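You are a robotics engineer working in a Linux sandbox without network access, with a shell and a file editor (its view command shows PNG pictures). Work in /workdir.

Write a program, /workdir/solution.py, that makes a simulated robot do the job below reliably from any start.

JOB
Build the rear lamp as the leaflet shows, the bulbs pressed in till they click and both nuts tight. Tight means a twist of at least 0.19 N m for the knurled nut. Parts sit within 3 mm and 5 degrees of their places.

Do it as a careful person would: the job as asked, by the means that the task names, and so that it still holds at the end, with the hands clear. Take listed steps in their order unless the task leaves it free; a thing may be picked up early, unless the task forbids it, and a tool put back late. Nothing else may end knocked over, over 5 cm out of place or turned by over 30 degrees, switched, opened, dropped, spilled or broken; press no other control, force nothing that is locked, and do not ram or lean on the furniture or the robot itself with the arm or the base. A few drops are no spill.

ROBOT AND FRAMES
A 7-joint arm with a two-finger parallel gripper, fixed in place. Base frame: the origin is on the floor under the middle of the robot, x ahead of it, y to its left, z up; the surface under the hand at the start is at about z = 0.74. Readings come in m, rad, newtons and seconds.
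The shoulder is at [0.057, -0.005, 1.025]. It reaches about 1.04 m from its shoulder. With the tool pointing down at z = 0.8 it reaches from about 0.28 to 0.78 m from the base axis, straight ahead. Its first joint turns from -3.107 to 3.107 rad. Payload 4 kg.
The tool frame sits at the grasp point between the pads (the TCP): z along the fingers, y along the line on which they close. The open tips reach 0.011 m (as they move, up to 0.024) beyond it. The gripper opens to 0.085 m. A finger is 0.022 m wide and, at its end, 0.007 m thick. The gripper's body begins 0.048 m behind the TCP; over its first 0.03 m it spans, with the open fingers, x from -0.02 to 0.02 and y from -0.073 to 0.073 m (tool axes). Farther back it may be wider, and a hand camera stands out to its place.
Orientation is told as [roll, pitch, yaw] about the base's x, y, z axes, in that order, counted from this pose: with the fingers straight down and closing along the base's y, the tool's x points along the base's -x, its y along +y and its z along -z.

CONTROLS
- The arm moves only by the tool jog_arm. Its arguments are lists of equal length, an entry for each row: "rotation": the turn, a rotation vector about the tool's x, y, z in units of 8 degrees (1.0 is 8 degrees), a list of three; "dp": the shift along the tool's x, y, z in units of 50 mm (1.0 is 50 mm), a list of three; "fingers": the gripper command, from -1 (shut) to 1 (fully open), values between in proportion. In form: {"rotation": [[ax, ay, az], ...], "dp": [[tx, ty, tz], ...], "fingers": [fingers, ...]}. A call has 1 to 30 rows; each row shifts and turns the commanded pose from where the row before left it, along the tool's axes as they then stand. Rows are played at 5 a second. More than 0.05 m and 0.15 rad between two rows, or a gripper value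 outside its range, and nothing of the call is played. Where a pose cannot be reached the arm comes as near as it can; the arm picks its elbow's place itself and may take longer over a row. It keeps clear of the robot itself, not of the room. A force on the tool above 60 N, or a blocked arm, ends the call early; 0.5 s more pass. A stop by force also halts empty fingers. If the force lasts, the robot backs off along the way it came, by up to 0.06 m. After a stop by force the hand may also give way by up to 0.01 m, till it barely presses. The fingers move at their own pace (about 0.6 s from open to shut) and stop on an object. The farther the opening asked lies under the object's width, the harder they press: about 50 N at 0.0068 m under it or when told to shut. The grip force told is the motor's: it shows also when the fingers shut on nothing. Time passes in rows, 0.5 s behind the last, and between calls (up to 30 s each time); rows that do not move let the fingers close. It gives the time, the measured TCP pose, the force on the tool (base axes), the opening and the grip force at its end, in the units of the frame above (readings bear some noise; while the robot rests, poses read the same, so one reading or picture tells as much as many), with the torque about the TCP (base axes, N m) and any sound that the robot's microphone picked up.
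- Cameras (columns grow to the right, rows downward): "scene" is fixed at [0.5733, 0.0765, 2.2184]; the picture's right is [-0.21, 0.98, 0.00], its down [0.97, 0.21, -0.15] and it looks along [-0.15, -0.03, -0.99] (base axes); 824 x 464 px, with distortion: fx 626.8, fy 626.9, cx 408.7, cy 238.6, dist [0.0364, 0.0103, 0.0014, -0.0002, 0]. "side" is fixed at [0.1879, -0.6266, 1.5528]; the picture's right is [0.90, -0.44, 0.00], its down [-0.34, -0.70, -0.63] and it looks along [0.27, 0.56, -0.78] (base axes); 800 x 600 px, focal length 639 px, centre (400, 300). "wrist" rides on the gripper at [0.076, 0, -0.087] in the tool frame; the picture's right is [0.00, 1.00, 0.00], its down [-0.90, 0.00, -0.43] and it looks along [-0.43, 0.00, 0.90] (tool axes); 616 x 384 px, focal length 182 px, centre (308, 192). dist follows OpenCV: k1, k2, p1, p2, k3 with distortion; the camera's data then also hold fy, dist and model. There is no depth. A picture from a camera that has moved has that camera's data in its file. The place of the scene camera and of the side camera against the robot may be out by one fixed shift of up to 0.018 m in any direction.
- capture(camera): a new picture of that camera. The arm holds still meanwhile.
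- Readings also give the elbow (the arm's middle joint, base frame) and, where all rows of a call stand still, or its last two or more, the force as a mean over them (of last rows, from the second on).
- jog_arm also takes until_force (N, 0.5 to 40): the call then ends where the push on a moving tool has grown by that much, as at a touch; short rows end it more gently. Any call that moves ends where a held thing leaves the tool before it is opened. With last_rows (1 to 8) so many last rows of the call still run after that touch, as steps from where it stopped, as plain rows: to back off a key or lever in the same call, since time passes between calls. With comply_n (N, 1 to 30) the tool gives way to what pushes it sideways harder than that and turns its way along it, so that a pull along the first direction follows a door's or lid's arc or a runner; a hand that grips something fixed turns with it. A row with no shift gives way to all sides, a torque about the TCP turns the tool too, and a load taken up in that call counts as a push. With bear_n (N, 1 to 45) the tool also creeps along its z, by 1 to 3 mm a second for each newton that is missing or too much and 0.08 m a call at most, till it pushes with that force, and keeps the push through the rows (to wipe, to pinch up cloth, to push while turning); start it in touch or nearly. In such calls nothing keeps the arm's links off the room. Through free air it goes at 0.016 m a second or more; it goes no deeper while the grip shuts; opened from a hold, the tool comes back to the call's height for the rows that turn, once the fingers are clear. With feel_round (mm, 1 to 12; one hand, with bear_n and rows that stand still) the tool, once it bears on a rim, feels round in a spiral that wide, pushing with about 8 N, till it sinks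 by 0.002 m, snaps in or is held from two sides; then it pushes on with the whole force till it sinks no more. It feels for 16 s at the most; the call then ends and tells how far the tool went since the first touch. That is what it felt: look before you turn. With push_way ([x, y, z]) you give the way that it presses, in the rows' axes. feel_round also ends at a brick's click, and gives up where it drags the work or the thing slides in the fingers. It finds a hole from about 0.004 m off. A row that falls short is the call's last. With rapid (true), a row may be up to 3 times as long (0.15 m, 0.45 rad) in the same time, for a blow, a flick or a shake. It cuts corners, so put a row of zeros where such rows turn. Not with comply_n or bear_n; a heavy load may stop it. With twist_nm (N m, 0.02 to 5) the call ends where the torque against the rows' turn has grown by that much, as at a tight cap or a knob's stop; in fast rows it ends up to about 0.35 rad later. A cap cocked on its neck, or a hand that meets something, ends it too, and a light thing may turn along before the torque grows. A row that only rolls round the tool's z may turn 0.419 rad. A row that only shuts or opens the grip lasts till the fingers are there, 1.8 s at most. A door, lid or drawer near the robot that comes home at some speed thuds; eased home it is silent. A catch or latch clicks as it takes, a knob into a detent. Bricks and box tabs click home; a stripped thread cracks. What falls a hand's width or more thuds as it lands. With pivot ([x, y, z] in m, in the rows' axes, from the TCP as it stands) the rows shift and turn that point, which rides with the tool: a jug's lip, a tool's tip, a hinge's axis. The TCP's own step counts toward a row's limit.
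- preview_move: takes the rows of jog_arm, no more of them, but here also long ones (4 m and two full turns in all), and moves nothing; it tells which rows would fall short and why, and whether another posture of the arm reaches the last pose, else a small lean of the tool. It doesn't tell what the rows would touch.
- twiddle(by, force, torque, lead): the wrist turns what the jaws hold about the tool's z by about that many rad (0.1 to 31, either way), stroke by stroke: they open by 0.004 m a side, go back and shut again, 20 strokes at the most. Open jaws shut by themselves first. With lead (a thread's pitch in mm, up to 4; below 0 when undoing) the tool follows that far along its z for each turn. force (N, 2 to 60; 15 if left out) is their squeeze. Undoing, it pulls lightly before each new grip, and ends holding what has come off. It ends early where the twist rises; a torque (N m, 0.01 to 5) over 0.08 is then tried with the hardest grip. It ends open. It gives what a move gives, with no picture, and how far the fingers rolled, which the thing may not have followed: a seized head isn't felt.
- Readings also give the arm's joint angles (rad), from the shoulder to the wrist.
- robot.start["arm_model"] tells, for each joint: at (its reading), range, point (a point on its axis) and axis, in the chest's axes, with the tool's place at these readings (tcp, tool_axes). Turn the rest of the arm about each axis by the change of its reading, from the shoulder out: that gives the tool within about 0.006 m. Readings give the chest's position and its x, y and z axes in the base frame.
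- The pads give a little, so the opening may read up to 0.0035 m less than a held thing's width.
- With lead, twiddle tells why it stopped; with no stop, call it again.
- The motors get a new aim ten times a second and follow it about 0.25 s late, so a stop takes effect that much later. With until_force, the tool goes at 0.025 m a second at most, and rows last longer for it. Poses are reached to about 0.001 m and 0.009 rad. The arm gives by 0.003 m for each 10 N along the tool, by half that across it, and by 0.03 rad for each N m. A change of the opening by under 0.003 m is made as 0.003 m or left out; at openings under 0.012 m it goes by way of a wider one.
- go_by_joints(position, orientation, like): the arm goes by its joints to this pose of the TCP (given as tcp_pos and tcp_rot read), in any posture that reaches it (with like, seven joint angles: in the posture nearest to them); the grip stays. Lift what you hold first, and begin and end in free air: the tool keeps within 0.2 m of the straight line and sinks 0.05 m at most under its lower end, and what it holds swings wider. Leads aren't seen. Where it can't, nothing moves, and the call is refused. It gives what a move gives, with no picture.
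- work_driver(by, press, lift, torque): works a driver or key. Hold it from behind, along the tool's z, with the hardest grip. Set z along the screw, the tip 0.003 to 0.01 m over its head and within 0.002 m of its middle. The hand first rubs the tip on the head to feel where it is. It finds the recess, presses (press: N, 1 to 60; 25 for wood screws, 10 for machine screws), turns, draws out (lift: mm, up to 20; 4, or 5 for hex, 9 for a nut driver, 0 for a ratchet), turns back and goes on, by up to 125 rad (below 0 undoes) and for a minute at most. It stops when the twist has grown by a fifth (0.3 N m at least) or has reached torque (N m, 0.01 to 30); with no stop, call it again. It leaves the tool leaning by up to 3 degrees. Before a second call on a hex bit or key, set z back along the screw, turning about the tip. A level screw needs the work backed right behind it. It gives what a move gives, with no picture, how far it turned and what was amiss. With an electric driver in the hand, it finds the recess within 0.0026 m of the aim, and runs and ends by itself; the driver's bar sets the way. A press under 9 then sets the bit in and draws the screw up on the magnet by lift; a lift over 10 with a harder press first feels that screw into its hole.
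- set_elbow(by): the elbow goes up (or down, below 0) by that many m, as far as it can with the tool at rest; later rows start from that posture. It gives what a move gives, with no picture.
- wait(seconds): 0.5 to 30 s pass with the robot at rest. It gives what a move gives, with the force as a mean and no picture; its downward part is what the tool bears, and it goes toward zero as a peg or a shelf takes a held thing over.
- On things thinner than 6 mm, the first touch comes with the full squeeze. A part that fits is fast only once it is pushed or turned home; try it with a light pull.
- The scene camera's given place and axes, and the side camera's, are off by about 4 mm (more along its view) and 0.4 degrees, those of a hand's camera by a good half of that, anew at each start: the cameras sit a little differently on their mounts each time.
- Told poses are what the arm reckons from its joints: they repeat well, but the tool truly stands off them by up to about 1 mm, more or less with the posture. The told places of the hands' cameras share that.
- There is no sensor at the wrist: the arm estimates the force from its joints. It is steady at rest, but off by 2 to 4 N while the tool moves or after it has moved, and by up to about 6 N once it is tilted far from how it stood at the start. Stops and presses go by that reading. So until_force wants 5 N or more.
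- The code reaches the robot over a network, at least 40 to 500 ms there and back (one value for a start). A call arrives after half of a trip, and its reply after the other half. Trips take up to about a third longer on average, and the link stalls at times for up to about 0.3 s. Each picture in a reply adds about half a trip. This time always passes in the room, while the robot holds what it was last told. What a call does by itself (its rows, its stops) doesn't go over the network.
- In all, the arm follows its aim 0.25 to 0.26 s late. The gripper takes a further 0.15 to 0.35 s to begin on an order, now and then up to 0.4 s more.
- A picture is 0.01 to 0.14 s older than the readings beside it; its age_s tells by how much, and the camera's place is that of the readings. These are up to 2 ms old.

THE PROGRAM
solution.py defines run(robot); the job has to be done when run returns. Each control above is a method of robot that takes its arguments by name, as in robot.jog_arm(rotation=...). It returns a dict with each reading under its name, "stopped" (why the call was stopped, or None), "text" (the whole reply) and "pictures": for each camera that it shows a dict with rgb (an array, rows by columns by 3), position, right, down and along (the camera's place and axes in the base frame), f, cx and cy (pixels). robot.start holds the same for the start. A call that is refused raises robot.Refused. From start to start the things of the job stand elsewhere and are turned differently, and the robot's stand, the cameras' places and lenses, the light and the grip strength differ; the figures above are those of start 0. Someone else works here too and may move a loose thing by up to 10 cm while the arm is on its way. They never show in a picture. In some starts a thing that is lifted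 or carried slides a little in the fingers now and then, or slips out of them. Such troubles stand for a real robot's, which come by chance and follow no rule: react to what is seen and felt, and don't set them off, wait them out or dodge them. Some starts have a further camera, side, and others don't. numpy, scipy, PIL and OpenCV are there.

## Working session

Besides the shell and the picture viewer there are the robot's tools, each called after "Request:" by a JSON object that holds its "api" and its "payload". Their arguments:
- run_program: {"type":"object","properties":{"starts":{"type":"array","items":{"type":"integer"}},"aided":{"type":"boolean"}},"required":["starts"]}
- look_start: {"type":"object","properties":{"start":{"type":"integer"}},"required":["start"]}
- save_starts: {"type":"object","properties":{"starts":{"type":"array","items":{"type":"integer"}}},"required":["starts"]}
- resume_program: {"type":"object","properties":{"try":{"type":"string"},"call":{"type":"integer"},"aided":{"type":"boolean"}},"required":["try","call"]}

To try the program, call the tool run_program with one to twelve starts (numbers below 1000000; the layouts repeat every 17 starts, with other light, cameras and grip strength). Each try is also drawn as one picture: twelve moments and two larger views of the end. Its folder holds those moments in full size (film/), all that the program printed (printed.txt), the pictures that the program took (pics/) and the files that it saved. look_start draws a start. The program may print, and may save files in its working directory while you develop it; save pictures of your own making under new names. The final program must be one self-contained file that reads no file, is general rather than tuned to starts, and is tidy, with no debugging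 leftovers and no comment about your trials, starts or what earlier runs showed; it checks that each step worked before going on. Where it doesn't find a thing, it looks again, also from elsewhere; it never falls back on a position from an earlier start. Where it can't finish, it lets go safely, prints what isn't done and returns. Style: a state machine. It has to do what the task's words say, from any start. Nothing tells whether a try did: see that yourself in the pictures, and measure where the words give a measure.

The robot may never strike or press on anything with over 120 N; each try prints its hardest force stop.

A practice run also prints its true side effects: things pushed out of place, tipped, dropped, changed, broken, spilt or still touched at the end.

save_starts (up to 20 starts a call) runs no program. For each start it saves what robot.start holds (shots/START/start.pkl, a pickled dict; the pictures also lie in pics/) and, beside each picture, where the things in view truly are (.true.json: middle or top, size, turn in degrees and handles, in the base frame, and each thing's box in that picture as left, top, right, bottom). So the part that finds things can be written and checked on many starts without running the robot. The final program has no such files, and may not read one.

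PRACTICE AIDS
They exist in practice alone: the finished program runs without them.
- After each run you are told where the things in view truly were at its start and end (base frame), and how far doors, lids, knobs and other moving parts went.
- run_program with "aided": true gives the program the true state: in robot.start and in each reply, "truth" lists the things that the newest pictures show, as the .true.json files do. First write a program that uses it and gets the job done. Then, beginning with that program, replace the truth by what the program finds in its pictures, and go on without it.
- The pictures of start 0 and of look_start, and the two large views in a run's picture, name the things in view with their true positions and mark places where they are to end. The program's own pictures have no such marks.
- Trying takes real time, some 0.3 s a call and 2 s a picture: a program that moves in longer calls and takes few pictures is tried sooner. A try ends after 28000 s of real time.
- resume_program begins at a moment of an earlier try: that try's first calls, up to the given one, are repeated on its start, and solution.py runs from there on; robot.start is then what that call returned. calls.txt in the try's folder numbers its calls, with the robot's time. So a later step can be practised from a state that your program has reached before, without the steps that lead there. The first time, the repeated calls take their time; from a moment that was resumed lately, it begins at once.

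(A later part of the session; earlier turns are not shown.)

```bash
cd /workdir; sed -n 296,345p src/60_job.py; cat src/00_head.py src/30_view.py src/35_stencil.py
```

```text
    def plan(self):
        """Chooses the grasp; where none leads to the lamp, also a place to lay the part down for a better one."""
        views = None
        for cost, self.choice, direct in self.rated_grasps(self.pose, [self.view])[:6]:
            self.resting_place = None
            if direct:
                return self.take
            views = views or [view.masked(self.bench.hulls()) for view in (self.view, *self.hand.look_round().values())]
            grasp = self.part.grasps(self.pose)[self.choice]
            for place in self.resting_places(self.pose, views):
                tool = place @ self.pose.inv() @ grasp.tool
                if self.kin.ease(tool) > 0.3 and self.bench.risk(tool, grasp.opening, grasp.width, views) < 1.0:
                    level = self.part.lying(place)
                    if any(cost < 1.0 for cost, _, _ in self.rated_grasps(level, views, True)[:1]):
                        self.resting_place = place
                        return self.take
        raise Trouble(f"no way to take the {self.part.name}")

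    def confirm(self, view):
        """Checks that the part is still where it was seen, and refines its pose."""
        pose, fit = fit_pose([view], self.part.edges, self.pose, self.part.play, (4, 3, 1.5, 1.5))
        if not looks_right(view, self.part, pose, fit):
            raise Trouble(f"the {self.part.name} is no longer where it was")
        self.pose = pose
        return self.part.grasps(pose)[self.choice]

    def take(self):
        """Lowers the open fingers round the part, closes them and lifts it."""
        hand, arm = self.hand, self.arm
        grasp = self.part.grasps(self.pose)[self.choice]
        above = grasp.tool.raised(TABLE + CLUTTER + 0.012 - grasp.tool(finger_points(grasp.opening, grasp.opening))[:, 2].min())
        arm.opening = grasp.opening
        hand.go(above)
        grasp = self.confirm(hand.look())
        arm.move(grasp.tool.at_height(above.p[2]))
        arm.feel(grasp.tool.p[2], 0.005, 7.0)
        if arm.pose.p[2] > grasp.tool.p[2] + 0.002:
            self.failed_grasps.append(grasp.tool)
            raise Trouble(f"something is in the way beside the {self.part.name}")
        grasp = self.confirm(hand.look())
        arm.settle(grasp.tool)
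        hand.close(self.part, grasp.width, arm.pose.inv() @ self.pose)
        arm.move(arm.aim.raised(0.03), 0.01)
        if isinstance(self.part, Plate) and self.pose.tilt < 0.03 and self.pose.p[2] > TABLE + RAIL_TOP / 2 and not self.resting_place:
            self.rail_places.append(self.pose)
        self.fittings = 0
        return self.lay_down if self.resting_place else self.bring

    def lay_down(self):
        """Sets the carried part on its resting place and lets go once it bears on it."""
"""Builds the rear lamp: gasket, reflector, bulbs, lenses, bezel, nuts."""
import copy
import functools
import math

import cv2
import numpy as np
from scipy.spatial.transform import Rotation

# ---------------------------------------------------------------- pictures and edge fitting

CAMERA_AT = vec(0.0757, 0.0, -0.0856)


def hand_hulls(width):
    """Convex pieces of the gripper in the tool frame, as the hand camera sees them."""
    tip, y = tip_reach(width), width / 2
    pad = box_corners((-0.011, 0.011), (y, y + 0.0075), (tip, tip - 0.038))
    back = np.vstack([box_corners((-0.008, 0.008), (y + 0.004, y + 0.011), (tip - 0.01,)),
                      box_corners((-0.0135, 0.0135), (y + 0.001, y + 0.021), (tip - 0.036, tip - 0.052))])
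    links = np.vstack([box_corners((-0.0195, 0.0195), (y + 0.001, y + 0.016), (tip - 0.04,)),
                       box_corners((-0.0195, 0.0195), (y + 0.016, y + 0.033), (tip - 0.047,)),
                       box_corners((-0.0195, 0.0195), (0.004, 0.075), (-0.085,))])
    body = box_corners((-0.03, 0.03), (-0.03, 0.03), (-0.05, -0.085))
    return [body] + [piece * (1, side, 1) for piece in (pad, back, links) for side in (1, -1)]


class View:
    """A picture with its camera; for the hand camera also the tool's pose and what the gripper hides."""

    def __init__(self, picture, width=None, mount=None):
        self.rgb = np.asarray(picture["rgb"], np.float32)
        self.size = vec(self.rgb.shape[1], self.rgb.shape[0])
        self.focal = vec(picture["f"], picture.get("fy", picture["f"]))
        self.centre = vec(picture["cx"], picture["cy"]) - 0.5
        self.distortion = picture.get("dist")
        axes = np.array([picture["right"], picture["down"], picture["along"]]).T
        self.told = Pose(picture["position"], Rotation.from_matrix(axes).as_matrix())
        self.camera = self.told
        self.width = width
        self.open = np.ones(self.rgb.shape[:2], np.uint8)
        if mount is not None:
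            self.tool = self.told @ mount.told.inv()
            self.camera = self.tool @ mount.true
            for hull in hand_hulls(width):
                self.hide(self.tool(hull))

    def soft(self):
        """The picture, smoothed and with its colour cast taken out."""
        return cv2.GaussianBlur(self.rgb, (0, 0), 0.6) * self.gains

    def vivid(self):
        """The picture with a further channel that sets warm colours off against all others, lit or not."""
        r, _, b = cv2.split(self.rgb * self.gains)
        return np.dstack([0.5 * self.rgb, 110 * np.tanh((r - b - 15) / 35)])

    def gains(self):
        return (BENCH_RGB / bench_colour(self)).astype(np.float32)

    def project(self, points, camera=None):
        camera = camera or self.camera
        local = (np.asarray(points, float) - camera.p) @ camera.R
        xy = local[..., :2] / np.maximum(local[..., 2:], 1e-3)
        if self.distortion is not None:
            k1, k2, p1, p2, k3 = self.distortion
            x, y = xy[..., 0], xy[..., 1]
            r2 = np.minimum(x * x + y * y, 4.0)
            gain = 1 + r2 * (k1 + r2 * (k2 + r2 * k3))
            xy = np.stack([x * gain + 2 * p1 * x * y + p2 * (r2 + 2 * x * x),
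                           y * gain + p1 * (r2 + 2 * y * y) + 2 * p2 * x * y], -1)
        return xy * self.focal + self.centre

    def hide(self, points, grow=2):
        """Leaves the outline of a convex body out of all later measurements."""
        hull = cv2.convexHull(np.clip(self.project(points), -4000, 4000).round().astype(np.int32))
        cv2.fillConvexPoly(self.open, hull, 0)
        cv2.polylines(self.open, [hull], True, 0, 2 * grow - 1)

    def masked(self, hulls, afresh=False):
        """A twin of this view with further bodies left out."""
        twin = copy.copy(self)
        twin.open = np.ones_like(self.open) if afresh else self.open.copy()
        for hull in hulls:
            twin.hide(hull)
        return twin

    def sample(self, image, pixels, how=cv2.INTER_LINEAR):
        pixels = np.clip(pixels, -100, 10000).astype(np.float32)
        grid = pixels.reshape(len(pixels), -1, 2)
        values = cv2.remap(image, grid[..., 0], grid[..., 1], how, borderMode=cv2.BORDER_CONSTANT)
        return values.reshape(pixels.shape[:-1] + image.shape[2:])

    def sees(self, points):
        return self.sample(self.open, self.project(points), cv2.INTER_NEAREST) > 0

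    def tint_at(self, name, points):
        """How much the picture looks like that kind of surface at each point; 0 where it is hidden."""
        return tint_of(name, self.sample(self.soft, self.project(points))) * self.sees(points)

    def find_edges(self, points, tangents, reach, vivid):
        """Looks across each model edge for a change of colour: its pixel, its normal and its strength."""
        at = self.project(points)
        along = self.project(points + 1e-4 * tangents) - at
        along /= np.maximum(np.linalg.norm(along, axis=1, keepdims=True), 1e-9)
        normal = np.stack([-along[:, 1], along[:, 0]], 1)
        offsets = np.arange(-reach - 1, reach + 1.01, 0.25)
        across = at[:, None] + offsets[None, :, None] * normal[:, None]
        image = self.vivid if vivid else self.rgb
        profile = sum(self.sample(image, across + side * along[:, None], cv2.INTER_CUBIC) for side in (-0.7, 0, 0.7))
        slope = np.linalg.norm(profile[:, 4:] - profile[:, :-4], axis=2) / 3
        offsets = offsets[2:-2]
        peak = (slope[:, 1:-1] >= slope[:, :-2]) & (slope[:, 1:-1] >= slope[:, 2:])
        merit = np.sqrt(slope[:, 1:-1]) * np.exp(-0.5 * (offsets[1:-1] / (0.9 * reach)) ** 2) * peak
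        best, rows = merit.argmax(1) + 1, np.arange(len(at))
        left, top, right = (slope[rows, best + k] for k in (-1, 0, 1))
        offset = offsets[best] + 0.125 * (left - right) / np.minimum(left - 2 * top + right, -1e-6)
        seen = self.sample(self.open, across[:, ::4], cv2.INTER_NEAREST).min(1) > 0
        return at + np.clip(offset, -reach, reach)[:, None] * normal, normal, top * (merit.max(1) > 0), seen


class Mount:
    """The hand camera in the tool frame: as the robot tells it, and as it truly sits."""

    def __init__(self):
        lean = math.asin(0.4305)
        along = vec(-math.sin(lean), 0, math.cos(lean))
        self.told = Pose(CAMERA_AT, np.array([[0, 1, 0], np.cross(along, [0, 1, 0]), along]).T)
        self.true = self.told


class Edges:
    """Points on a model's edges, in its own frame, with their tangents."""

    def __init__(self, *pieces, vivid=False):
        self.vivid = vivid
        self.points = np.vstack([piece[0] for piece in pieces])
        self.tangents = np.vstack([piece[1] for piece in pieces])


def ring(centre, radius, count):
    """A level circle: points, tangents and outward normals."""
    angles = (np.arange(count) + 0.5) * 2 * math.pi / count
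    out = np.stack([np.cos(angles), np.sin(angles), np.zeros(count)], 1)
    return np.array(centre) + radius * out, np.cross(UP, out), out


def only(piece, keep):
    return tuple(part[keep] for part in piece)


def facing(piece, eye):
    """Which points of a rim have their wall turned towards the eye."""
    return np.einsum("ij,ij->i", eye - piece[0], piece[2]) > 0


def flanks(centre, radius, low, high, eye, count):
    """The two outlines of an upright cylinder."""
    towards = flat(eye - np.array(centre))
    angle = math.acos(min(1.0, radius / max(norm(towards), 1e-6)))
    points = [flat(centre) + radius * heading(bearing(towards) + side * angle) + UP * z
              for side in (1, -1) for z in np.linspace(low, high, count)]
    return np.array(points), np.repeat([UP, -UP], count, axis=0)


class Fit:
    """The result of matching a model to pictures."""

    def __init__(self, x, share, count):
        self.x, self.share, self.count = x, share, count


def fit_edges(items, sigma, reaches=(6, 3, 1.5, 1.5), least=10.0):
    """Finds the parameters x, with the prior spreads sigma, that lay model edges on picture edges.

    Each item is (view, model, place): model(eye) gives the edges seen from a point, and place(x) gives
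    the model's pose and the camera's (None for the view's own).
    """
    sigma = np.array(sigma, float)
    x = np.zeros(len(sigma))
    for reach in reaches:
        matches, seen_count = [], 0
        for view, model, place in items:
            pose, camera = place(x)
            back = view.camera @ (camera or view.camera).inv() @ pose
            edges = model(back.inv()(view.camera.p))
            pixels, normals, strength, seen = view.find_edges(back(edges.points), edges.tangents @ back.R.T, reach, edges.vivid)
            good = seen & (strength > least)
            seen_count += int(seen.sum())
            matches.append((view, place, edges.points[good], pixels[good], normals[good]))

        def misses(u):
            parts = []
            for view, place, points, pixels, normals in matches:
                pose, camera = place(u * sigma)
                parts.append(np.einsum("ij,ij->i", view.project(pose(points), camera) - pixels, normals))
            return np.concatenate(parts)

        u, scale = x / sigma, max(0.35, reach / 4)
        for _ in range(4):
            miss = misses(u)
            slopes = np.stack([(misses(u + 1e-3 * e) - miss) * 1e3 for e in np.eye(len(u))], 1)
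            for _ in range(3):
                weight = 1 / (1 + (miss / scale) ** 2) / (3 * scale) ** 2
                information = slopes.T @ (slopes * weight[:, None]) + np.eye(len(u))
                step = -np.linalg.solve(information, slopes.T @ (weight * miss) + u)
                u, miss = u + step, miss + slopes @ step
        x = u * sigma
    count = int((np.abs(misses(u)) < 0.7).sum())
    return Fit(x, count / max(seen_count, 1), count)


# ---------------------------------------------------------------- finding things by colour and shape

TABLE = 0.74
BENCH_RGB = vec(110, 140, 156)


def ramp(x, start, end):
    return np.clip((x - start) / (end - start), 0, 1)


def bench_colour(view):
    """The colour of the bench top in this picture: the bluest of the common ones."""
    spots = np.array([heading(a) * r + UP * TABLE for a in np.arange(-1.2, 1.7, 0.02) for r in np.arange(0.25, 0.95, 0.01)])
    colours = view.sample(view.rgb, view.project(spots[view.sees(spots)]))
    colours = colours[colours.sum(1) > 150]
    if len(colours) < 50:
        return BENCH_RGB
    blue = (colours[:, 2] - colours[:, 0]) / (colours.sum(1) + 30)
    middle = np.sort(blue)[int(0.88 * len(blue))]
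    for _ in range(4):
        middle = blue[abs(blue - middle) < 0.025].mean()
    return np.median(colours[abs(blue - middle) < 0.025], 0)


def tint_of(name, colours):
    """How much each colour looks like that kind of surface, from 0 to 1."""
    if name.startswith("no "):
        return 1 - tint_of(name[3:], colours)
    r, g, b = np.moveaxis(colours, -1, 0)
    total = r + g + b + 30
    warm, leafy, light = (r - b) / total, (2 * g - r - b) / total, (r + g + b) / float(BENCH_RGB.sum())
    plain = [(abs(leafy - 0.02), 0.13, 0.07)]
    grey = plain + [(warm, -0.08, -0.045), (warm, 0.13, 0.07)]
    ramps = {"bench": plain + [(warm, -0.045, -0.075)],
             "grey": grey,
             "dark": grey + [(light, 1.15, 0.75)],
             "pale": grey + [(light, 0.75, 1.15)],
             "white": grey + [(light, 1.0, 1.4)],
             "green": [(leafy, 0.1, 0.17), (warm, 0.06, 0.0)],
             "amber": [(warm, 0.24, 0.34), (leafy, -0.3, -0.15), (light, 0.45, 0.7)],
             "red": [(leafy, -0.15, -0.3)],
             "wood": [(warm, 0.04, 0.12), (leafy, -0.25, -0.12)],
             "brass": [(warm, 0.0, 0.14), (leafy, 0.02, 0.08)]}
    return math.prod(ramp(*limits) for limits in ramps[name])


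class Stencil:
    """How a thing looks from above. Each layer is (tint, region(x, y), weight); the score is their product."""

    def __init__(self, half, cell, yaws, least, *layers):
        self.half, self.cell, self.yaws, self.least, self.layers = half, cell, yaws, least, layers

    def grid(self, radius):
        ticks = np.arange(-math.ceil(radius / self.cell), math.ceil(radius / self.cell) + 1) * self.cell
        return np.meshgrid(ticks, ticks, indexing="ij")

    def find(self, view, centre, radius, yaws=None, leniency=1.0):
        """The best places within radius of centre and at its height, as (score, pose), best first."""
        x, y = self.grid(radius + self.half)
        pixels = view.project(np.stack([x, y, 0 * x], -1) + centre)
        seen = view.sample(view.open, pixels, cv2.INTER_NEAREST).astype(np.float32)
        plans = [view.sample(tint_of(tint, view.soft), pixels) * seen for tint, _, _ in self.layers]
        u, v = self.grid(self.half)
        best, best_yaw = np.zeros_like(seen), np.zeros_like(seen)
        for yaw in self.yaws if yaws is None else yaws:
            score = (np.hypot(x, y) < radius).astype(np.float32)
            along, across = u * math.cos(yaw) + v * math.sin(yaw), v * math.cos(yaw) - u * math.sin(yaw)
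            for plan, (_, region, weight) in zip(plans, self.layers):
                mask = region(along, across).astype(np.float32)
                tint, share = (cv2.filter2D(image, -1, mask / mask.sum()) for image in (plan, seen))
                score *= np.clip(tint / np.maximum(0.7 * share + 0.3, 0.6), 0, 1) ** weight
            best_yaw[score > best] = yaw
            best = np.maximum(best, score)
        found = []
        while len(found) < 4 and best.max() > leniency * self.least:
            at = np.unravel_index(best.argmax(), best.shape)
            found.append((float(best[at]), upright(centre + vec(x[at], y[at], 0), best_yaw[at])))
            best[np.hypot(x - x[at], y - y[at]) < min(self.half, 0.05)] = 0
        return found


def disc(inner, outer, places=(0.0,)):
    return lambda x, y: sum((inner <= np.hypot(x - at, y)) & (np.hypot(x - at, y) < outer) for at in places) > 0


def strip(half_x, y_from, y_to):
    return lambda x, y: (abs(x) < half_x) & (y_from <= abs(y)) & (abs(y) < y_to)


def without(region, gap):
    return lambda x, y: region(x, y) & ~gap(x, y)


HALF_TURN, FULL_TURN = np.radians(np.arange(0, 180, 5)), np.radians(np.arange(0, 360, 30))
```

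```bash
cd /workdir; cat src/40_parts.py
```

```text
# ---------------------------------------------------------------- the kit
# Each part's frame sits in the middle of its underside, z up; a plate's x runs along it.
# The housing's frame sits in the middle of its top face, x towards the amber end.

PITCH, STUD_X, STUD_R, STUD_TOP = 0.062, 0.125, 0.003, 0.036
SOCKET_TOP, HOUSING_TOP = 0.014, 0.032
PLATE_HALF = vec(0.14, 0.029)
LENS_R, LENS_TOP, FLANGE_R, FLANGE_TOP = 0.023, 0.032, 0.0265, 0.003
NUT_R, NUT_TOP, COLLAR_R, NUT_COLLAR = 0.013, 0.017, 0.008, 0.005
CAP_R, CAP_TOP, GLASS_R, BULB_TOP = 0.0072, 0.018, 0.009, 0.038
BULB_LIES = math.radians(85)
SOCKETS, STUDS = (PITCH, 0.0, -PITCH), (STUD_X, -STUD_X)
LAMP_HALF, LAMP_TOP, RAIL_TOP = vec(0.1428, 0.0318), SOCKET_TOP + LENS_TOP, 0.014
PAD_DEPTH, FINGER_HALF = 0.007, 0.011
STIFF = 1e-5
LAMP_BODY = box_corners(*[(-h, h) for h in LAMP_HALF], (-0.02, SOCKET_TOP))
JIG_BOARD = box_corners((-0.1594, 0.1594), (-0.0515, 0.0515), (-HOUSING_TOP, -0.0215))


def rounded_rectangle(half, corner, z):
    """The rim of a plate: points, tangents and outward normals."""
    points, normals = [], []
    for side in (1, -1):
        for x in np.linspace(-1, 1, 45) * (half[0] - corner):
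            points.append((x, side * half[1], z))
            normals.append((0, side, 0))
        for y in np.linspace(-1, 1, 8) * (half[1] - corner):
            points.append((side * half[0], y, z))
            normals.append((side, 0, 0))
        for angle in (0.3, 0.8, 1.3, -0.3, -0.8, -1.3):
            out = heading(angle) * (side, 1, 1)
            points.append(vec(*((half - corner) * np.sign(out[:2])), z) + corner * out)
            normals.append(out)
    return np.array(points), np.cross(UP, normals), np.array(normals, float)


def lathe(profile, centre=(0, 0, 0)):
    """Points on a turned body, from its (radius, height) profile."""
    return np.vstack([ring(vec(*centre) + UP * z, radius, 48)[0] for radius, z in profile])


def outline(body, eye, count):
    """The outline of a convex body as seen from the eye."""
    look = turn(swing(UP, unit(body.mean(0) - eye)))
    local = (body - eye) @ look
    image = (1000 * local[:, :2] / local[:, 2:]).astype(np.float32)
    corners = cv2.convexHull(image, returnPoints=False).ravel()
    corners = np.r_[corners, corners[0]]
    ends = np.r_[0, np.cumsum(np.linalg.norm(np.diff(image[corners], axis=0), axis=1))]
    at = (np.arange(count) + 0.5) * ends[-1] / count
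    piece = np.searchsorted(ends, at) - 1
    steps = np.diff(body[corners], axis=0)[piece]
    part = (at - ends[piece]) / (ends[piece + 1] - ends[piece])
    return body[corners][piece] + steps * part[:, None], steps / np.linalg.norm(steps, axis=1, keepdims=True)


def clean_rim(rim, eye):
    """The stretches of a top rim that hide their wall, so that they make one edge only."""
    sight = eye - rim[0]
    return only(rim, np.einsum("ij,ij->i", sight, rim[2]) < 0.04 * np.linalg.norm(sight, axis=1))


def hole(centre, radius, count):
    points, tangents, out = ring(centre, radius, count)
    return points, tangents, -out


def housing_edges(eye, covered=0.0):
    """What shows of the housing while the plates on it reach up to that height."""
    pieces = [flanks((x, 0, 0), STUD_R, covered + 0.004, STUD_TOP - 0.003, eye, 8) for x in STUDS]
    pieces = [only(piece, np.full(16, norm(flat(eye) - (x, 0, 0)) > 0.3 * eye[2])) for piece, x in zip(pieces, STUDS)]
    if covered <= SOCKET_TOP:
        pieces += [hole((x, 0, SOCKET_TOP), 0.0075, 24) for x in SOCKETS]
    if covered < SOCKET_TOP:
        pieces += [clean_rim(ring((x, 0, SOCKET_TOP), 0.0107, 24), eye) for x in SOCKETS]
    if covered == 0:
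        pieces.append(clean_rim(rounded_rectangle(LAMP_HALF, 0.0144, 0.0), eye))
    return Edges(*pieces)


def jig_edges(eye):
    return Edges(outline(JIG_BOARD, eye, 160), vivid=True)


def pad_edges(width):
    """The edges of the pads' inner faces, in the tool frame."""
    tip = tip_reach(width)
    ends = [(x, side * width / 2, tip) for side in (1, -1) for x in np.linspace(-0.008, 0.006, 8)]
    backs = [(-0.0107, side * width / 2, tip - z) for side in (1, -1) for z in np.linspace(0.004, 0.03, 12)]
    return Edges((np.array(ends), np.tile([1.0, 0, 0], (len(ends), 1))), (np.array(backs), np.tile(UP, (len(backs), 1))))


def fit_pose(sights, guess, sigma, reaches=(6, 3, 1.5, 1.5)):
    """Refines a pose from (view, model) pairs; sigma tells how far it may shift and turn in its own axes."""
    fit = fit_edges([(view, model, lambda x: (guess.nudged(x), None)) for view, model in sights], sigma, reaches)
    return guess.nudged(fit.x), fit


def calibrate(views, mount, housing):
    """Finds the hand camera's true seat and the housing together, from the housing, its jig and the open fingers."""
    def seat(x):
        return Pose(mount.true.p + x[:3], turn(x[3:6]) @ mount.true.R)

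    def housing_at(x):
        return housing.nudged(vec(*x[6:9], 0, 0, x[9]))

    def items_of(view):
        def on_housing(x):
            return housing_at(x), view.tool @ seat(x)

        return [(view, housing_edges, on_housing), (view.masked([housing(LAMP_BODY)]), jig_edges, on_housing),
                (view.masked([], afresh=True), lambda eye: pad_edges(view.width), lambda x: (view.tool, view.tool @ seat(x)))]

    fit = fit_edges([item for view in views for item in items_of(view)],
                    [0.004] * 3 + [0.007] * 3 + [0.006, 0.006, 0.0002, 0.04], (8, 6, 4, 2, 1.5, 1.5))
    return seat(fit.x), housing_at(fit.x), fit


class Grasp:
    """A way to take a part: the pads close on the anchor, with the finger tips no lower than the floor.

    A direct grasp is one from which the part can be fitted; from the others it is first laid down elsewhere.
    One of no width is a hook: the closed fingers go into a window of the part, to draw it nearer.
    """

    def __init__(self, anchor, floor, yaw, pitch, width, gap, cost, direct):
        R = tool_axes(yaw, pitch)
        tip = anchor + PAD_DEPTH * R[:, 2]
        tip[2] = max(tip[2], floor + FINGER_HALF * abs(math.sin(pitch)))
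        self.tool = Pose(tip - tip_reach(width) * R[:, 2], R)
        self.width, self.opening, self.cost, self.direct = width, width + 2 * gap, cost, direct


def attitudes(middle, tilts, yaws=FULL_TURN):
    """Poses with the part's point at that height in the origin, and its axis tilted every way."""
    return [Pose(R=turn(UP * yaw) @ turn([0, tilt, 0])) @ Pose(UP * -middle)
            for tilt in tilts for yaw in (yaws if 0 < tilt < math.pi else [0.0])]


class Part:
    """What all parts share. The heights of a fitting are those of the underside, above the housing's top:

    it is lined up at entry, lowered towards aim, let go if it got as deep as enough, and ends at seat.
    """

    squeeze = 0.002
    lever = 0.03
    aside = 0.0
    nudge = 0.0008
    headings = ()
    swivels = (0.0,)
    foot = np.zeros((1, 3))
    play = (0.002, 0.002, 0.0003, 0.002, 0.002, STIFF)
    tumble = (0.005, 0.005, 0.005, 0.3, 0.3, STIFF)

    def colour_share(self, view, pose):
        points = pose(self.skin)
        return float(view.tint_at(self.tint, points).sum() / max(view.sees(points).sum(), len(points) / 3))

    def lowest(self, pose):
        return pose(self.body)[:, 2].min()

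    def lying(self, pose):
        """How the part comes to rest when it is let go in this pose."""
        return upright(flat(pose.p) + UP * TABLE, pose.yaw)

    def righting(self, pose, across):
        """The turn about the line between the pads that is made before the part is laid down."""
        return np.eye(3)

    def seat_yaws(self, held):
        """The part's turns on the lamp that bring the hand to one of the allowed headings."""
        return [angle - bearing(held.R[1]) + math.pi / 2 for angle in self.headings]


class Plate(Part):
    """A flat part with three windows and a stud hole at each end."""

    squeeze, lever, aside = 0.06, STUD_X, 0.07
    swivels = (0.0, 0.12, -0.12, 0.25, -0.25)
    foot = box_corners(STUDS, (0,), (0,))
    play = (0.002, 0.002, 0.0005, 0.01, 0.005, 0.02)
    tumble = (0.006, 0.006, 0.006, 0.2, 0.08, 0.05)
    skin = box_corners((-0.135, -0.113, -0.095, -0.031, 0.031, 0.095, 0.113, 0.135), (-0.02, 0.02), (0.004,))
    attitudes = [Pose(R=turn([roll, pitch, 0])) for roll in (0, 0.35, -0.35) for pitch in (0, 0.12, -0.12, 0.24, -0.24)]

    def __init__(self, name, tint, thickness, window, seat, entry, enough, dip, collar=0.0):
        self.name, self.tint, self.thickness, self.window, self.collar = name, tint, thickness, window, collar
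        self.seat, self.entry, self.aim, self.enough, self.dip = seat, entry, seat - 0.003, enough, dip
        self.body = box_corners(np.linspace(-1, 1, 9) * PLATE_HALF[0], PLATE_HALF[1] * vec(-1, 1), (0, thickness + collar))
        self.plan_height = RAIL_TOP + thickness
        face, windows = without(strip(0.135, 0, 0.026), disc(0, window + 0.003, SOCKETS)), disc(window - 0.012, window - 0.003, SOCKETS)
        self.stencil = Stencil(0.15, 0.004, HALF_TURN, 0.4, (tint, face, 1.5), ("no " + tint, windows, 0.7),
                               ("bench", strip(0.13, 0.034, 0.044), 0.5))
        shade = "dark" if tint == "grey" else tint
        self.blob = Stencil(0.15, 0.004, HALF_TURN, 0.2, (shade, face, 1.5), ("no " + shade, windows, 0.3),
                            ("no " + shade, strip(0.13, 0.034, 0.044), 0.5))

    def edges(self, eye):
        top = self.thickness
        pieces = [clean_rim(rounded_rectangle(PLATE_HALF, 0.0123, top), eye)]
        pieces += [ring((x, 0, top), 0.0033, 12) for x in STUDS]
        pieces += [clean_rim(hole((x, 0, top + self.collar), self.window, 36), eye) for x in SOCKETS]
        return Edges(*pieces)

    def guesses(self, spot):
        level = [(spot.at_height(TABLE + z), [0.005, 0.005, 0.0005, 0.002, 0.002, 0.05], 1.0) for z in (RAIL_TOP, 0.0)]
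        leaning = [(spot.at_height(TABLE + 0.01).nudged(vec(0, 0, 0, roll, 0, 0)), [0.005, 0.005, 0.005, 0.12, 0.06, 0.05], 0.9)
                   for roll in (0.0, 0.3, -0.3)]
        return level + leaning

    def grasps(self, pose):
        roll = abs(pose.R[2, 1])
        width, sag = 2 * PLATE_HALF[1] * math.sqrt(1 - roll ** 2) + self.thickness * roll, PLATE_HALF[1] * roll
        found = []
        for side in (1, -1):
            yaw = bearing(-side * pose.R[:, 0])
            for x, cost in ((0.031, 0.0), (0.0, 0.2), (0.06, 0.4), (-0.031, 0.5), (-0.07, 1.0), (0.08, 1.0)):
                anchor = pose((side * x, 0, 0)) - UP * sag
                found += [Grasp(anchor, max(TABLE + 0.001, anchor[2] - self.dip), yaw, pitch, width, gap,
                                cost + 2 * abs(pitch) + tightness, roll < 0.06 and abs(x) < 0.065)
                          for pitch in (0.0, -0.2, 0.2, -0.4, 0.4, -0.7) for gap, tightness in ((0.01, 0), (0.005, 0.3), (0.0025, 0.6))]
            if self.window > 0.02:
                found += [Grasp(pose((x, 0, 0)), TABLE + 0.001, yaw + math.pi / 2, pitch, PITCH - 2 * self.window + 0.004, 0.014,
                                2 + abs(pitch) + 10 * roll, False) for x in (-PITCH / 2, PITCH / 2) for pitch in (0.0, -0.4, -0.7, -0.85)]
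        if self.window > 0.015:
            found += [Grasp(pose((0, 0, self.thickness)), TABLE + 0.003, bearing(-pose.p), -pitch, 0.0, 0.0, pitch - 2, False)
                      for pitch in (0.0, 0.3, 0.5, 0.65, 0.8, 0.95)]
        return found

    def seat_yaws(self, held):
        return [0.0, math.pi]


class Turned(Part):
    """A round part that stands on its underside and is taken by its waist."""

    def guesses(self, spot):
        step = self.radius / 3.3
        return [(spot.at_height(TABLE).shifted(by), [step, step, 0.0003, 0.002, 0.002, STIFF], 1.0)
                for by in box_corners((0, -step, step), (0, -step, step), (0,))]

    def grasps(self, pose):
        axis = pose.R[:, 2]
        yaws = FULL_TURN if abs(axis[2]) > 0.98 else bearing(axis) + FULL_TURN[::6]
        return [Grasp(pose((0, 0, self.waist)), self.lowest(pose) + self.clearance, yaw, pitch, 2 * self.radius, self.gap,
                      2 * abs(pitch), axis[2] > 0.995 and abs(pitch) <= self.steepest)
                for yaw in yaws for pitch in (0.0, -0.2, 0.2, -0.4, 0.4, -0.6, 0.6, -0.8, -1.0)]

    def righting(self, pose, across):
        return max((turn(across * angle) for angle in np.linspace(-1.6, 1.6, 65)), key=lambda R: (R @ pose.R)[2, 2])


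class Lens(Turned):
    radius, waist, clearance, gap, steepest = LENS_R, 0.019, 0.008, 0.012, 0.4
    dome = lathe([(LENS_R, FLANGE_TOP), (LENS_R, LENS_TOP - 0.002), (LENS_R - 0.0017, LENS_TOP - 0.0003)])
    body = np.vstack([dome, lathe([(FLANGE_R, 0), (FLANGE_R, FLANGE_TOP)])])[::4]
    skin = lathe([(0.017, 0.008), (0.017, 0.026)])[::6]
    attitudes = attitudes(LENS_TOP / 2, (0, 0.45, 0.95, 1.5, math.pi))
    plan_height = 0.025
    seat = SOCKET_TOP
    entry, aim, enough = seat + 0.01, seat - 0.003, seat + 0.003
    headings = (0.0, math.pi)

    def __init__(self, colour):
        self.name = colour + " lens"
        self.tint, shade = ("grey", "pale") if colour == "white" else (colour, colour)
        self.stencil = Stencil(0.05, 0.002, [0.0], 0.45, (colour, disc(0, 0.021), 2.0), ("no " + shade, disc(0.036, 0.048), 2.0))
        self.blob = Stencil(0.05, 0.002, [0.0], 0.2, (shade, disc(0, 0.019), 2.0), ("no " + colour, disc(0.032, 0.044), 1.0))

    def edges(self, eye):
        dome = outline(self.dome, eye, 64)
        top, flange = ring((0, 0, LENS_TOP - 0.001), LENS_R - 0.0004, 48), ring((0, 0, FLANGE_TOP), FLANGE_R, 48)
        if eye[2] < 0:
            return Edges(only(dome, dome[0][:, 2] > 0.012 - 0.02 * unit(eye)[2]), ring((0, 0, 0), FLANGE_R, 64))
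        return Edges(only(dome, dome[0][:, 2] > 0.012), only(top, facing(top, eye)), only(flange, facing(flange, eye)))


class Nut(Turned):
    name, tint, squeeze = "nut", "grey", 0.003
    radius, waist, clearance, gap, steepest = NUT_R, 0.013, 0.004, 0.009, 0.0
    wheel = lathe([(NUT_R, NUT_COLLAR), (NUT_R, NUT_TOP - 0.0005)])
    body = np.vstack([wheel, lathe([(COLLAR_R, 0)])])[::4]
    skin = ring((0, 0, NUT_TOP - 0.003), 0.008, 12)[0]
    attitudes = attitudes(0.011, (0, 0.45, 0.95, 1.57, 2.6, math.pi))
    plan_height = 0.014
    seat = 0.023
    entry, aim, enough = STUD_TOP + 0.003, STUD_TOP - 0.012, STUD_TOP - 0.004
    headings = FULL_TURN
    stencil = Stencil(0.03, 0.0015, [0.0], 0.45, ("grey", disc(0.004, 0.012), 1.5), ("no wood", disc(0, 0.018), 2.0),
                      ("no grey", disc(0.02, 0.029), 2.0), ("bench", disc(0.02, 0.029), 0.5))
    blob = Stencil(0.03, 0.0015, [0.0], 0.15, ("pale", disc(0, 0.011), 1.0), ("no pale", disc(0.018, 0.026), 1.0))

    def edges(self, eye):
        rise = unit(eye - UP * NUT_TOP / 2)[2]
        top = [ring((0, 0, NUT_TOP - 0.0005), NUT_R - 0.0001, 40), ring((0, 0, NUT_TOP), STUD_R, 20)]
        if rise > 0.6:
            return Edges(*top)
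        under = [ring((0, 0, 0), COLLAR_R, 24), ring((0, 0, 0), STUD_R, 12)]
        return Edges(outline(self.wheel, eye, 48), *(top if rise > 0.2 else under if rise < -0.2 else []))


class Bulb(Part):
    name, tint, nudge = "bulb", "brass", 0.0013
    cap = lathe([(CAP_R - 0.0015, 0), (CAP_R, 0.0018), (CAP_R, CAP_TOP)])
    glass = lathe([(CAP_R, CAP_TOP), (GLASS_R, CAP_TOP + 0.004), (GLASS_R, BULB_TOP - 0.004), (0.006, BULB_TOP)])
    body = np.vstack([cap, glass])[::6]
    skin = box_corners((-0.003, 0.003), (-0.003, 0.003), (0.004, 0.009, 0.014))
    attitudes = attitudes(CAP_TOP / 2, (0.9, 1.48, 1.95))
    plan_height = 0.009
    play = (0.0005, 0.002, 0.003, 0.1, 0.02, STIFF)
    seat = 0.0
    entry, aim, enough = SOCKET_TOP + 0.003, SOCKET_TOP - 0.009, SOCKET_TOP - 0.006
    headings = [side * angle for side in (1, -1) for angle in (0.7, 1.0, 1.3, 1.84, 2.14, 2.44)]
    stencil = Stencil(0.025, 0.0015, [0.0], 0.3, ("brass", disc(0, 0.007), 1.0),
                      ("no wood", disc(0.014, 0.024), 1.5), ("bench", disc(0.014, 0.024), 0.5))
    blob = Stencil(0.025, 0.0015, [0.0], 0.15, ("brass", disc(0, 0.007), 1.0), ("no brass", disc(0.014, 0.022), 1.0))

    def edges(self, eye):
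        cap, glass = outline(self.cap, eye, 56), outline(self.glass, eye, 24)
        neck = ring((0, 0, CAP_TOP), CAP_R, 24)
        return Edges(only(cap, cap[0][:, 2] < CAP_TOP - 0.001), only(neck, facing(neck, eye)),
                     only(glass, glass[0][:, 2] > CAP_TOP + 0.003), vivid=True)

    def guesses(self, spot):
        return [(spot.at_height(TABLE + 0.0077) @ attitude, [0.0005, 0.003, 0.003, 0.3, 0.03, STIFF], 1.0)
                for attitude in attitudes(CAP_TOP / 2, (BULB_LIES,))]

    def lying(self, pose):
        return upright(flat(pose.p) + UP * (TABLE + 0.007), bearing(pose.R[:, 2])) @ Pose(R=turn([0, BULB_LIES, 0]))

    def grasps(self, pose):
        along, floor = bearing(pose.R[:, 2]), self.lowest(pose) + 0.002
        slope = float(np.clip(math.acos(pose.R[2, 2]) - BULB_LIES, -0.75, 0.25))
        found = [Grasp(pose((0, 0, 0.027)), floor + 0.001, along, -math.pi / 4 - slope, 2 * GLASS_R, gap, cost, True)
                 for gap, cost in ((0.01, 0.0), (0.005, 0.3))]
        for flip in (0.0, math.pi):
            for pitch in (0.0, -0.4, 0.4, -0.7, -0.9):
                for skew in (0.0, 0.4, -0.4):
                    cost = abs(pitch) + 2 * abs(skew)
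                    found.append(Grasp(pose((0, 0, 0.024)), floor, along + flip + skew, pitch, 2 * GLASS_R, 0.007 + 0.02 * abs(skew), cost, False))
                found.append(Grasp(pose((0, 0, BULB_TOP / 2)), floor, along + flip + math.pi / 2, pitch, BULB_TOP, 0.008, 1 + abs(pitch), False))
        return found


GASKET = Plate("gasket", "green", 0.004, 0.0118, seat=0.0, entry=STUD_TOP + 0.003, enough=0.008, dip=0.003)
REFLECTOR = Plate("reflector", "pale", 0.010, 0.0175, seat=0.004, entry=STUD_TOP + 0.003, enough=0.01, dip=0.001, collar=0.006)
BEZEL = Plate("bezel", "grey", 0.006, 0.0238, seat=SOCKET_TOP + FLANGE_TOP, entry=LAMP_TOP + 0.003, enough=0.025, dip=0.002)
PLATES, NUT, BULB = (GASKET, REFLECTOR, BEZEL), Nut(), Bulb()
STEPS = ([(GASKET, 0.0), (REFLECTOR, 0.0)] + [(BULB, x) for x in SOCKETS]
         + [(Lens(colour), x) for colour, x in zip(("amber", "red", "white"), SOCKETS)]
         + [(BEZEL, 0.0)] + [(NUT, x) for x in STUDS])

HOUSING_STENCIL = Stencil(0.17, 0.004, HALF_TURN, 0.2, ("dark", without(strip(0.135, 0, 0.028), disc(0, 0.015, SOCKETS)), 2.0),
                          ("wood", strip(0.16, 0.036, 0.054), 0.7), ("no dark", strip(0.16, 0.036, 0.054), 0.5),
                          ("no bench", disc(0, 0.022, SOCKETS), 1.0))
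LEAFLET_STENCIL = Stencil(0.24, 0.005, None, 0.2, ("white", lambda x, y: (abs(y) < 0.205) & (0 < x) & (x < 0.025), 1.0),
                          ("no bench", lambda x, y: (abs(y) < 0.2) & (0 < x) & (x < 0.1), 2.0),
                          ("bench", lambda x, y: (abs(y) < 0.22) & (-0.03 < x) & (x < 0), 1.0),
                          ("bench", strip(0.015, 0.215, 0.235), 0.3))
```

```bash
cd /workdir; cat src/50_bench.py; cat resume.py shots.py stats.py dev.py
```

```text
# ---------------------------------------------------------------- the bench and what stands on it

CLUTTER = 0.036
FRONT_EDGE = 0.17
LEAFLET_HALF, LEAFLET_DEPTH, LEAFLET_TOP = 0.21, 0.2, 0.275
LEAFLET_BODY = np.vstack([box_corners((0, LEAFLET_DEPTH), (-LEAFLET_HALF, LEAFLET_HALF), (0,)),
                          box_corners((0.08, LEAFLET_DEPTH), (-LEAFLET_HALF, LEAFLET_HALF), (LEAFLET_TOP,))])


def finger_points(opening, width):
    """Points on the open fingers, as low as they come while they close to a width; tool frame."""
    y, tip = opening / 2, tip_reach(width)
    finger = box_corners((-0.012, -0.004, 0.004, 0.012), (y + 0.001, y + 0.009), tip - vec(0, 0.01, 0.02, 0.03))
    return np.vstack([finger, finger * (1, -1, 1)])


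def hand_points(opening):
    """Points on the hand behind the fingers, its camera and the wrist; tool frame."""
    y, tip = opening / 2, tip_reach(opening)
    knuckle = np.vstack([box_corners((-0.0135, 0, 0.0135), (y, y + 0.021), (tip - 0.036,)),
                         box_corners((-0.0195, 0, 0.0195), (y + 0.016, y + 0.033), (tip - 0.047,)),
                         box_corners((-0.02, 0.02), (0.045, 0.073), (-0.08,))])
    palm = box_corners((-0.03, 0, 0.03), (-0.025, 0, 0.025), (-0.05, -0.08))
    camera = Mount().told(box_corners((-0.023, 0, 0.023), (-0.023, 0, 0.023), (0.002, -0.026)))
    boxes = np.vstack([box_corners((-0.06,), (-0.025, 0, 0.025), (-0.11, -0.15)), box_corners((0.085,), (-0.045, 0, 0.045), (-0.18,))])
    wrist = lathe([(0.048, -0.13), (0.048, -0.2), (0.055, -0.26), (0.07, -0.32)])[::6]
    return np.vstack([knuckle, knuckle * (1, -1, 1), palm, camera, boxes, wrist])


class Bench:
    """Knows where the lamp and the leaflet stand and what is on the lamp, and so where the hand may go."""

    def __init__(self):
        self.lamp = None
        self.leaflet = None
        self.fitted = []
        self.plates = []

    @property
    def covered(self):
        """How high the plates on the housing reach."""
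        return max([0.0] + [part.seat + part.thickness for part, _ in self.fitted if part in PLATES])

    def standing(self):
        """The bodies of the bulbs, lenses and nuts on the lamp."""
        return [self.lamp(part.body + (x, 0, part.seat)) for part, x in self.fitted if part not in PLATES]

    def hulls(self):
        """The bodies that are left out when a loose part is looked for."""
        studs = [self.lamp(NUT.body + (x, 0, NUT.seat)) for x in STUDS]
        sockets = [self.lamp(Lens.body + (x, 0, Lens.seat)) for x in SOCKETS]
        return [self.lamp(LAMP_BODY), *studs, *sockets] + ([self.leaflet(LEAFLET_BODY)] if self.leaflet else [])

    def solids(self):
        """The lamp as boxes along its axis: (x, half length, half width, top)."""
        boxes = [(0.0, *LAMP_HALF, self.covered)] + [(x, STUD_R, STUD_R, STUD_TOP) for x in STUDS]
        boxes += [(x, 0.011, 0.011, SOCKET_TOP) for x in SOCKETS]
        for part, x in self.fitted:
            half, _, top = part.body.max(0)
            boxes += [] if part in PLATES else [(x, 0.9 * half, 0.9 * half, part.seat + top)]
        return np.array(boxes)

    def headroom(self, points, floor, margin):
        """How far the lowest of the points is above the floor, the lamp and the leaflet, each grown by margin."""
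        ground = np.full(len(points), floor)
        if self.lamp:
            x, y, _ = self.lamp.inv()(points).T[:, :, None]
            at, half_x, half_y, top = self.solids().T
            if margin > 0.01:
                at, (half_x, half_y), top = 0.0, LAMP_HALF, LAMP_TOP
            inside = (abs(x - at) < half_x + margin) & (abs(y) < half_y + margin)
            ground = np.maximum(ground, (inside * (self.lamp.p[2] + top + min(margin, 0.012))).max(1))
        if self.leaflet:
            x, y, _ = self.leaflet.inv()(points).T
            spare = margin + 0.008
            inside = (abs(y) < LEAFLET_HALF + spare) & (-spare < x) & (x < LEAFLET_DEPTH + spare)
            ground = np.maximum(ground, inside * (TABLE + np.minimum(3.3 * (x + spare), LEAFLET_TOP + spare)))
        return float((points[:, 2] - ground).min())

    def risk(self, tool, opening, width, views):
        """Infinite if the hand would hit something fixed; else grows with its low points not seen over bare bench."""
        fingers, hand = tool(finger_points(opening, width)), tool(hand_points(opening))
        if self.headroom(fingers, TABLE - 0.002, 0.0) < 0 or self.headroom(hand, TABLE + 0.008, 0.005) < 0:
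            return math.inf
        points = np.vstack([fingers, hand])
        bare = np.max([view.tint_at("bench", points) for view in views], axis=0)
        blocked = 0.6 * ramp(bare, 0.5, 0.2) * ramp(points[:, 2] - TABLE, CLUTTER + 0.004, 0.012)
        for plate in self.plates:
            local = plate.inv()(points)
            blocked += ramp((PLATE_HALF - abs(local[:, :2])).min(1), 0.0, 0.003) * (local[:, 2] < 0.012)
        return float(blocked.sum())

    def overhang(self, path):
        """How many poses of a path lie out beyond the bench's front edge."""
        return sum(self.lamp.inv()(pose.p)[1] > FRONT_EDGE for pose in path)

    def routes(self, start, goal, points, centre):
        """Ways from start to goal that keep the points clear of everything, as low as they can; shortest first."""
        found = []
        for dip in (0.0, 0.1, 0.3):
            for extra_turns in (0, 1, -1):
                way = [start] + arc(start, goal, centre, dip, extra_turns)
                needs = vec(*(pose.p[2] - min(0, self.headroom(pose(points), TABLE + CLUTTER + 0.012, 0.02)) for pose in way))
                apart = np.maximum(abs(np.subtract.outer(range(len(way)), range(len(way)))) - 1, 0)
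                way = [pose.at_height(z) for pose, z in zip(way, (needs - 0.03 * apart).max(1))]
                found.append(line(start, way[0]) + way[1:] + line(way[-1], goal))
        return sorted(found, key=len)

    def lamp_in(self, view):
        """The lamp as this picture shows it, which takes out what the arm's posture adds to the error."""
        view = view.masked(self.standing())
        sights = [(view, lambda eye: housing_edges(eye, self.covered)),
                  (view.masked([self.lamp(LAMP_BODY), *(self.lamp(part.body + UP * part.seat) for part, _ in self.fitted if part in PLATES)]), jig_edges)]
        seen, fit = fit_pose(sights, self.lamp, [0.0007, 0.0007, 0.0002, STIFF, STIFF, 0.002], (3, 1.5, 1.5))
        return seen if fit.share > 0.5 and fit.count > 25 else self.lamp


def fit_held(view, part, held):
    """Finds a part anew in the hand: its pose there (None if it does not show), and whether it has slid or swivelled."""
    across = view.tool.R[:, 1]
    ahead = unit(np.cross(across, UP))
    pads = Pose(view.tool(UP * (tip_reach(view.width) - PAD_DEPTH)), np.array([ahead, across, np.cross(ahead, across)]).T)
    between = pads.inv() @ view.tool @ held

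    def fit_from(start, sigma, reaches):
        fit = fit_edges([(view, part.edges, lambda x: (pads.nudged(start + x) @ between, None))], sigma, reaches)
        return view.tool.inv() @ pads.nudged(start + fit.x) @ between, fit

    firm = fit_from(np.zeros(6), (0.0006, 0.0002, 0.001, 0.01, 0.005, 0.005), (3, 1.5, 1.5))
    loose = max((fit_from(vec(0, 0, -down, 0, swivel, 0), (0.001, 0.0003, 0.003, 0.02, 0.06, 0.01), (5, 3, 1.5, 1.5))
                 for down in (0.002, 0.007, 0.012, 0.017) for swivel in part.swivels), key=lambda entry: entry[1].count)
    slid = loose[1].count > 1.12 * firm[1].count + 4
    pose, fit = loose if slid else firm
    return (pose, slid) if fit.share > 0.45 else (None, False)


def looks_right(view, part, pose, fit, least=0.55):
    return fit.share > least and fit.count > 36 * least and part.colour_share(view, pose) > 0.8 * least


def seen_again(view, part, pose, least=0.38):
    """The part's pose refined in a new picture; None if it is not there."""
    pose, fit = fit_pose([(view, part.edges)], pose, part.play, (4, 3, 1.5, 1.5))
    return pose if looks_right(view, part, pose, fit, least) else None


def locate(view, part, near, radius=0.13):
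    """The pose of such a part as it lies ready near a point, from a close picture; None if there is none."""
    found = []
    for score, spot in part.stencil.find(view, flat(near) + UP * (TABLE + part.plan_height), radius, leniency=0.4):
        fits = [(*fit_pose([(view, part.edges)], guess, sigma), trust) for guess, sigma, trust in part.guesses(spot)]
        pose, fit, _ = max(fits, key=lambda entry: entry[1].count * entry[2])
        if looks_right(view, part, pose, fit):
            found.append((fit.share + score - norm(flat(pose.p - near)), pose))
    return max(found, key=lambda entry: entry[0])[1] if found else None


def locate_fallen(views, part, near, radius=0.13):
    """The pose of such a part in any attitude, also on top of other things, from two close pictures."""
    spots = [(score * min(part.colour_share(view, spot @ part.attitudes[0]) for view in views), spot)
             for height in np.arange(0.008, 0.085, 0.007) for score, spot in part.blob.find(views[0], flat(near) + UP * (TABLE + height), radius)]
    guesses = [spot @ attitude for _, spot in sorted(spots, key=lambda entry: -entry[0])[:6] for attitude in part.attitudes]
    sights = [(view, part.edges) for view in views]
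    rough = sorted((fit_pose(sights, guess, part.tumble, (6, 3, 1.5)) for guess in guesses), key=lambda entry: -entry[1].count)
    fits = [fit_pose(sights, pose, part.tumble, (3, 2, 1.5, 1.5)) for pose, _ in rough[:8]]
    fits = [(fit.count * fit.share, pose) for pose, fit in fits
            if all(looks_right(view, part, pose, fit, 0.5) for view in views) and part.lowest(pose) > TABLE - 0.004]
    return max(fits, key=lambda entry: entry[0])[1] if fits else None


"""resume.py RUN.START CALL [extra files]: builds solution.py to go on from that snapshot"""
import sys, pickle, glob, zlib, base64, subprocess
run, start = sys.argv[1].split('.'); call = int(sys.argv[2])
d = glob.glob(f'/workdir/runs/{int(run):03d}_start{start}')[0]
first, snaps = pickle.load(open(d + '/snaps.pkl', 'rb'))
open('/workdir/v/snap.py', 'w').write('\nSNAPSHOT = %r\n' % base64.b64encode(zlib.compress(pickle.dumps((first, call, snaps[call])))).decode())
subprocess.run(['/workdir/build.sh', 'hooks.py', 'v/snap.py', *sys.argv[3:]]); print(d, snaps[call][0])
import sys
from dev import *
def shots(run,start="*"):
    out=[]
    for s in pickle.load(open(glob.glob(f'/workdir/runs/{int(run):03d}_start{start}/shots.pkl')[0],'rb')):
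        m=Mount()
        if isinstance(s,tuple):
            m.true=Pose(s[3],s[4]); v=View(s[1],s[2],m); v.tag=s[0]
        else:
            m.true=Pose(*s['mount']); p=dict(s['pic']); p['rgb']=cv2.imdecode(p['rgb'],1); s['pic']=p
            v=View(p,s['width'],m) if s['cam']=='wrist' else View(p); v.tag=s['tag']; v.s=s
            for k in('lamp','leaflet','held','pose'): setattr(v,k,s[k] and Pose(*s[k]))
            v.step=s['step']; v.truth=s['truth']; v.part=STEPS[min(v.step,10)][0]
        out.append(v)
    return out
def model(v,part,P): return P(part.edges(P.inv()(v.camera.p)).points)
class FakeRobot:
    class Refused(Exception): pass
def fake_job(start,v):
    R=FakeRobot(); R.start=pickle.load(open(f'/workdir/shots/{start}/start.pkl','rb')); j=Job(R)
    j.bench.lamp=v.lamp; j.bench.leaflet=v.leaflet; j.done=STEPS[:v.step]; j.view=v; return j
if __name__=='__main__':
    V=shots(*sys.argv[1].split("."))
    if len(sys.argv)>2:
        idx=eval(sys.argv[2]); crop=eval(sys.argv[3]); sc=float(sys.argv[4]); cols=int(sys.argv[5])
        sheet('v/a.png',[draw(V[i],None,sc,crop) for i in idx],cols,[f'{i} {V[i].tag}' for i in idx])
    else: print([(i,v.tag) for i,v in enumerate(V)])
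import sys,glob,re,collections
for d in sorted(glob.glob(f'runs/{int(sys.argv[1]):03d}_*'),key=lambda d:int(d.split('start')[1])):
    L=[(m.group(1),int(m.group(2)),int(m.group(3)),int(m.group(4))) for m in re.finditer(r'^\[(\w+)\] step (\d+) call (\d+) shot \d+ t=(\d+)',open(d+'/log.txt').read(),re.M)]
    J=[int(l.split()[0]) for l in open(d+'/calls.txt') if 'go_by' in l]
    where=[next((f'{s}{k}' for s,k,c,t in L[::-1] if c<j),'') for j in J][2:]
    ins=collections.Counter(k for s,k,c,t in L if s=='insert'); lay=collections.Counter(k for s,k,c,t in L if s=='lay_down')
    print(d[9:],'inserts',''.join(str(min(ins[k],9)) for k in range(11)),'lay',''.join(str(min(lay[k],9)) for k in range(11)),'joints',' '.join(where))
import pickle, sys, glob, os, json
src=''.join(open(f).read() for f in sorted(glob.glob('/workdir/src/*.py')))
exec(compile(src,'/workdir/v/all.py','exec')); open('/workdir/v/all.py','w').write(src)
np.set_printoptions(precision=4,suppress=True,linewidth=200)
def draw(view,pts,sc=3,crop=None,im=None,col=(255,0,255)):
    if im is None: im=cv2.resize(view.rgb.clip(0,255).astype(np.uint8),None,fx=sc,fy=sc,interpolation=cv2.INTER_CUBIC)
    if pts is not None and len(pts):
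        for (u,v),s in zip(view.project(pts),view.sees(pts)):
            if abs(u)<5000 and abs(v)<5000: cv2.circle(im,(int(round(((u+0.5)*sc-0.5)*16)),int(round(((v+0.5)*sc-0.5)*16))),14,col if s else (255,255,0),-1,cv2.LINE_AA,4)
    if crop is not None: im=im[int(crop[1]*sc):int(crop[3]*sc),int(crop[0]*sc):int(crop[2]*sc)]
    return im
def around(view,pt,half,hy=None):
    u,v=view.project(np.array(pt)); hy=hy or half
    u=int(np.clip(u,half,view.size[0]-half)); v=int(np.clip(v,hy,view.size[1]-hy)); return (u-half,v-hy,u+half,v+hy)
def sheet(f,ims,cols,labels=None):
    h=max(i.shape[0] for i in ims); w=max(i.shape[1] for i in ims)
    rows=(len(ims)+cols-1)//cols; M=np.zeros((rows*h,cols*w,3),np.uint8)
    for k,i in enumerate(ims):
        M[k//cols*h:k//cols*h+i.shape[0],k%cols*w:k%cols*w+i.shape[1]]=i if i.ndim==3 else i[...,None]
        if labels: cv2.putText(M,str(labels[k]),(k%cols*w+3,k//cols*h+14),0,0.5,(255,255,0),1)
    cv2.imwrite(f,M[:,:,::-1])
def rounded(hl,hw,rc,z,step=0.006):
    P=[];T=[]
    for s in (1,-1):
        for x in np.linspace(-1,1,41)*(hl-rc): P.append((x,s*hw,z)); T.append((-s,0,0))
        for y in np.linspace(-1,1,7)*(hw-rc): P.append((s*hl,y,z)); T.append((0,s,0))
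        for t in (1,-1):
            for a in np.linspace(0.25,1.32,3): P.append((s*(hl-rc+rc*math.cos(a)),t*(hw-rc+rc*math.sin(a)),z)); T.append((-t*math.sin(a),s*math.cos(a),0))
    T=np.array(T,float); return np.array(P),T,np.cross(T,UP)
def fit_general(views,geo,p0,sig,reaches=(6,3,1.5,1.5),least=10):
    """geo(p,i)->(points,tangents,use,camera)"""
    names=list(sig); s=np.array([sig[k] for k in names]); u=np.zeros(len(s))
    P=lambda u:{**p0,**{k:p0.get(k,0)+u[j]*s[j] for j,k in enumerate(names)}}
    for reach in reaches:
        M=[]
        for i,v in enumerate(views):
            pts,tan,use,cam=geo(P(u),i); v.camera=cam
            px,n,st,seen=v.find_edges(pts,tan,reach); g=use&seen&(st>least); M.append((g,px[g],n[g]))
        def res(u,split=False):
            p=P(u); out=[]
            for i,v in enumerate(views):
                pts,_,_,cam=geo(p,i); g,px,n=M[i]; out.append(np.einsum('ij,ij->i',v.project(pts[g],cam)-px,n)+p.get('bias',0))
            return out if split else np.concatenate(out)
        sc=max(0.3,reach/4)
        for _ in range(3):
            r=res(u); J=np.stack([(res(u+1e-3*e)-r)*1e3 for e in np.eye(len(u))],1)
            for _ in range(4):
                w=1/(1+(r/sc)**2)/(3*sc)**2; H=J.T@(J*w[:,None])+np.eye(len(u)); st=-np.linalg.solve(H,J.T@(w*r)+u); u=u+st; r=r+J@st
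    return P(u),res(u,True),dict(zip(names,np.sqrt(np.diag(np.linalg.inv(H)))*s))
```

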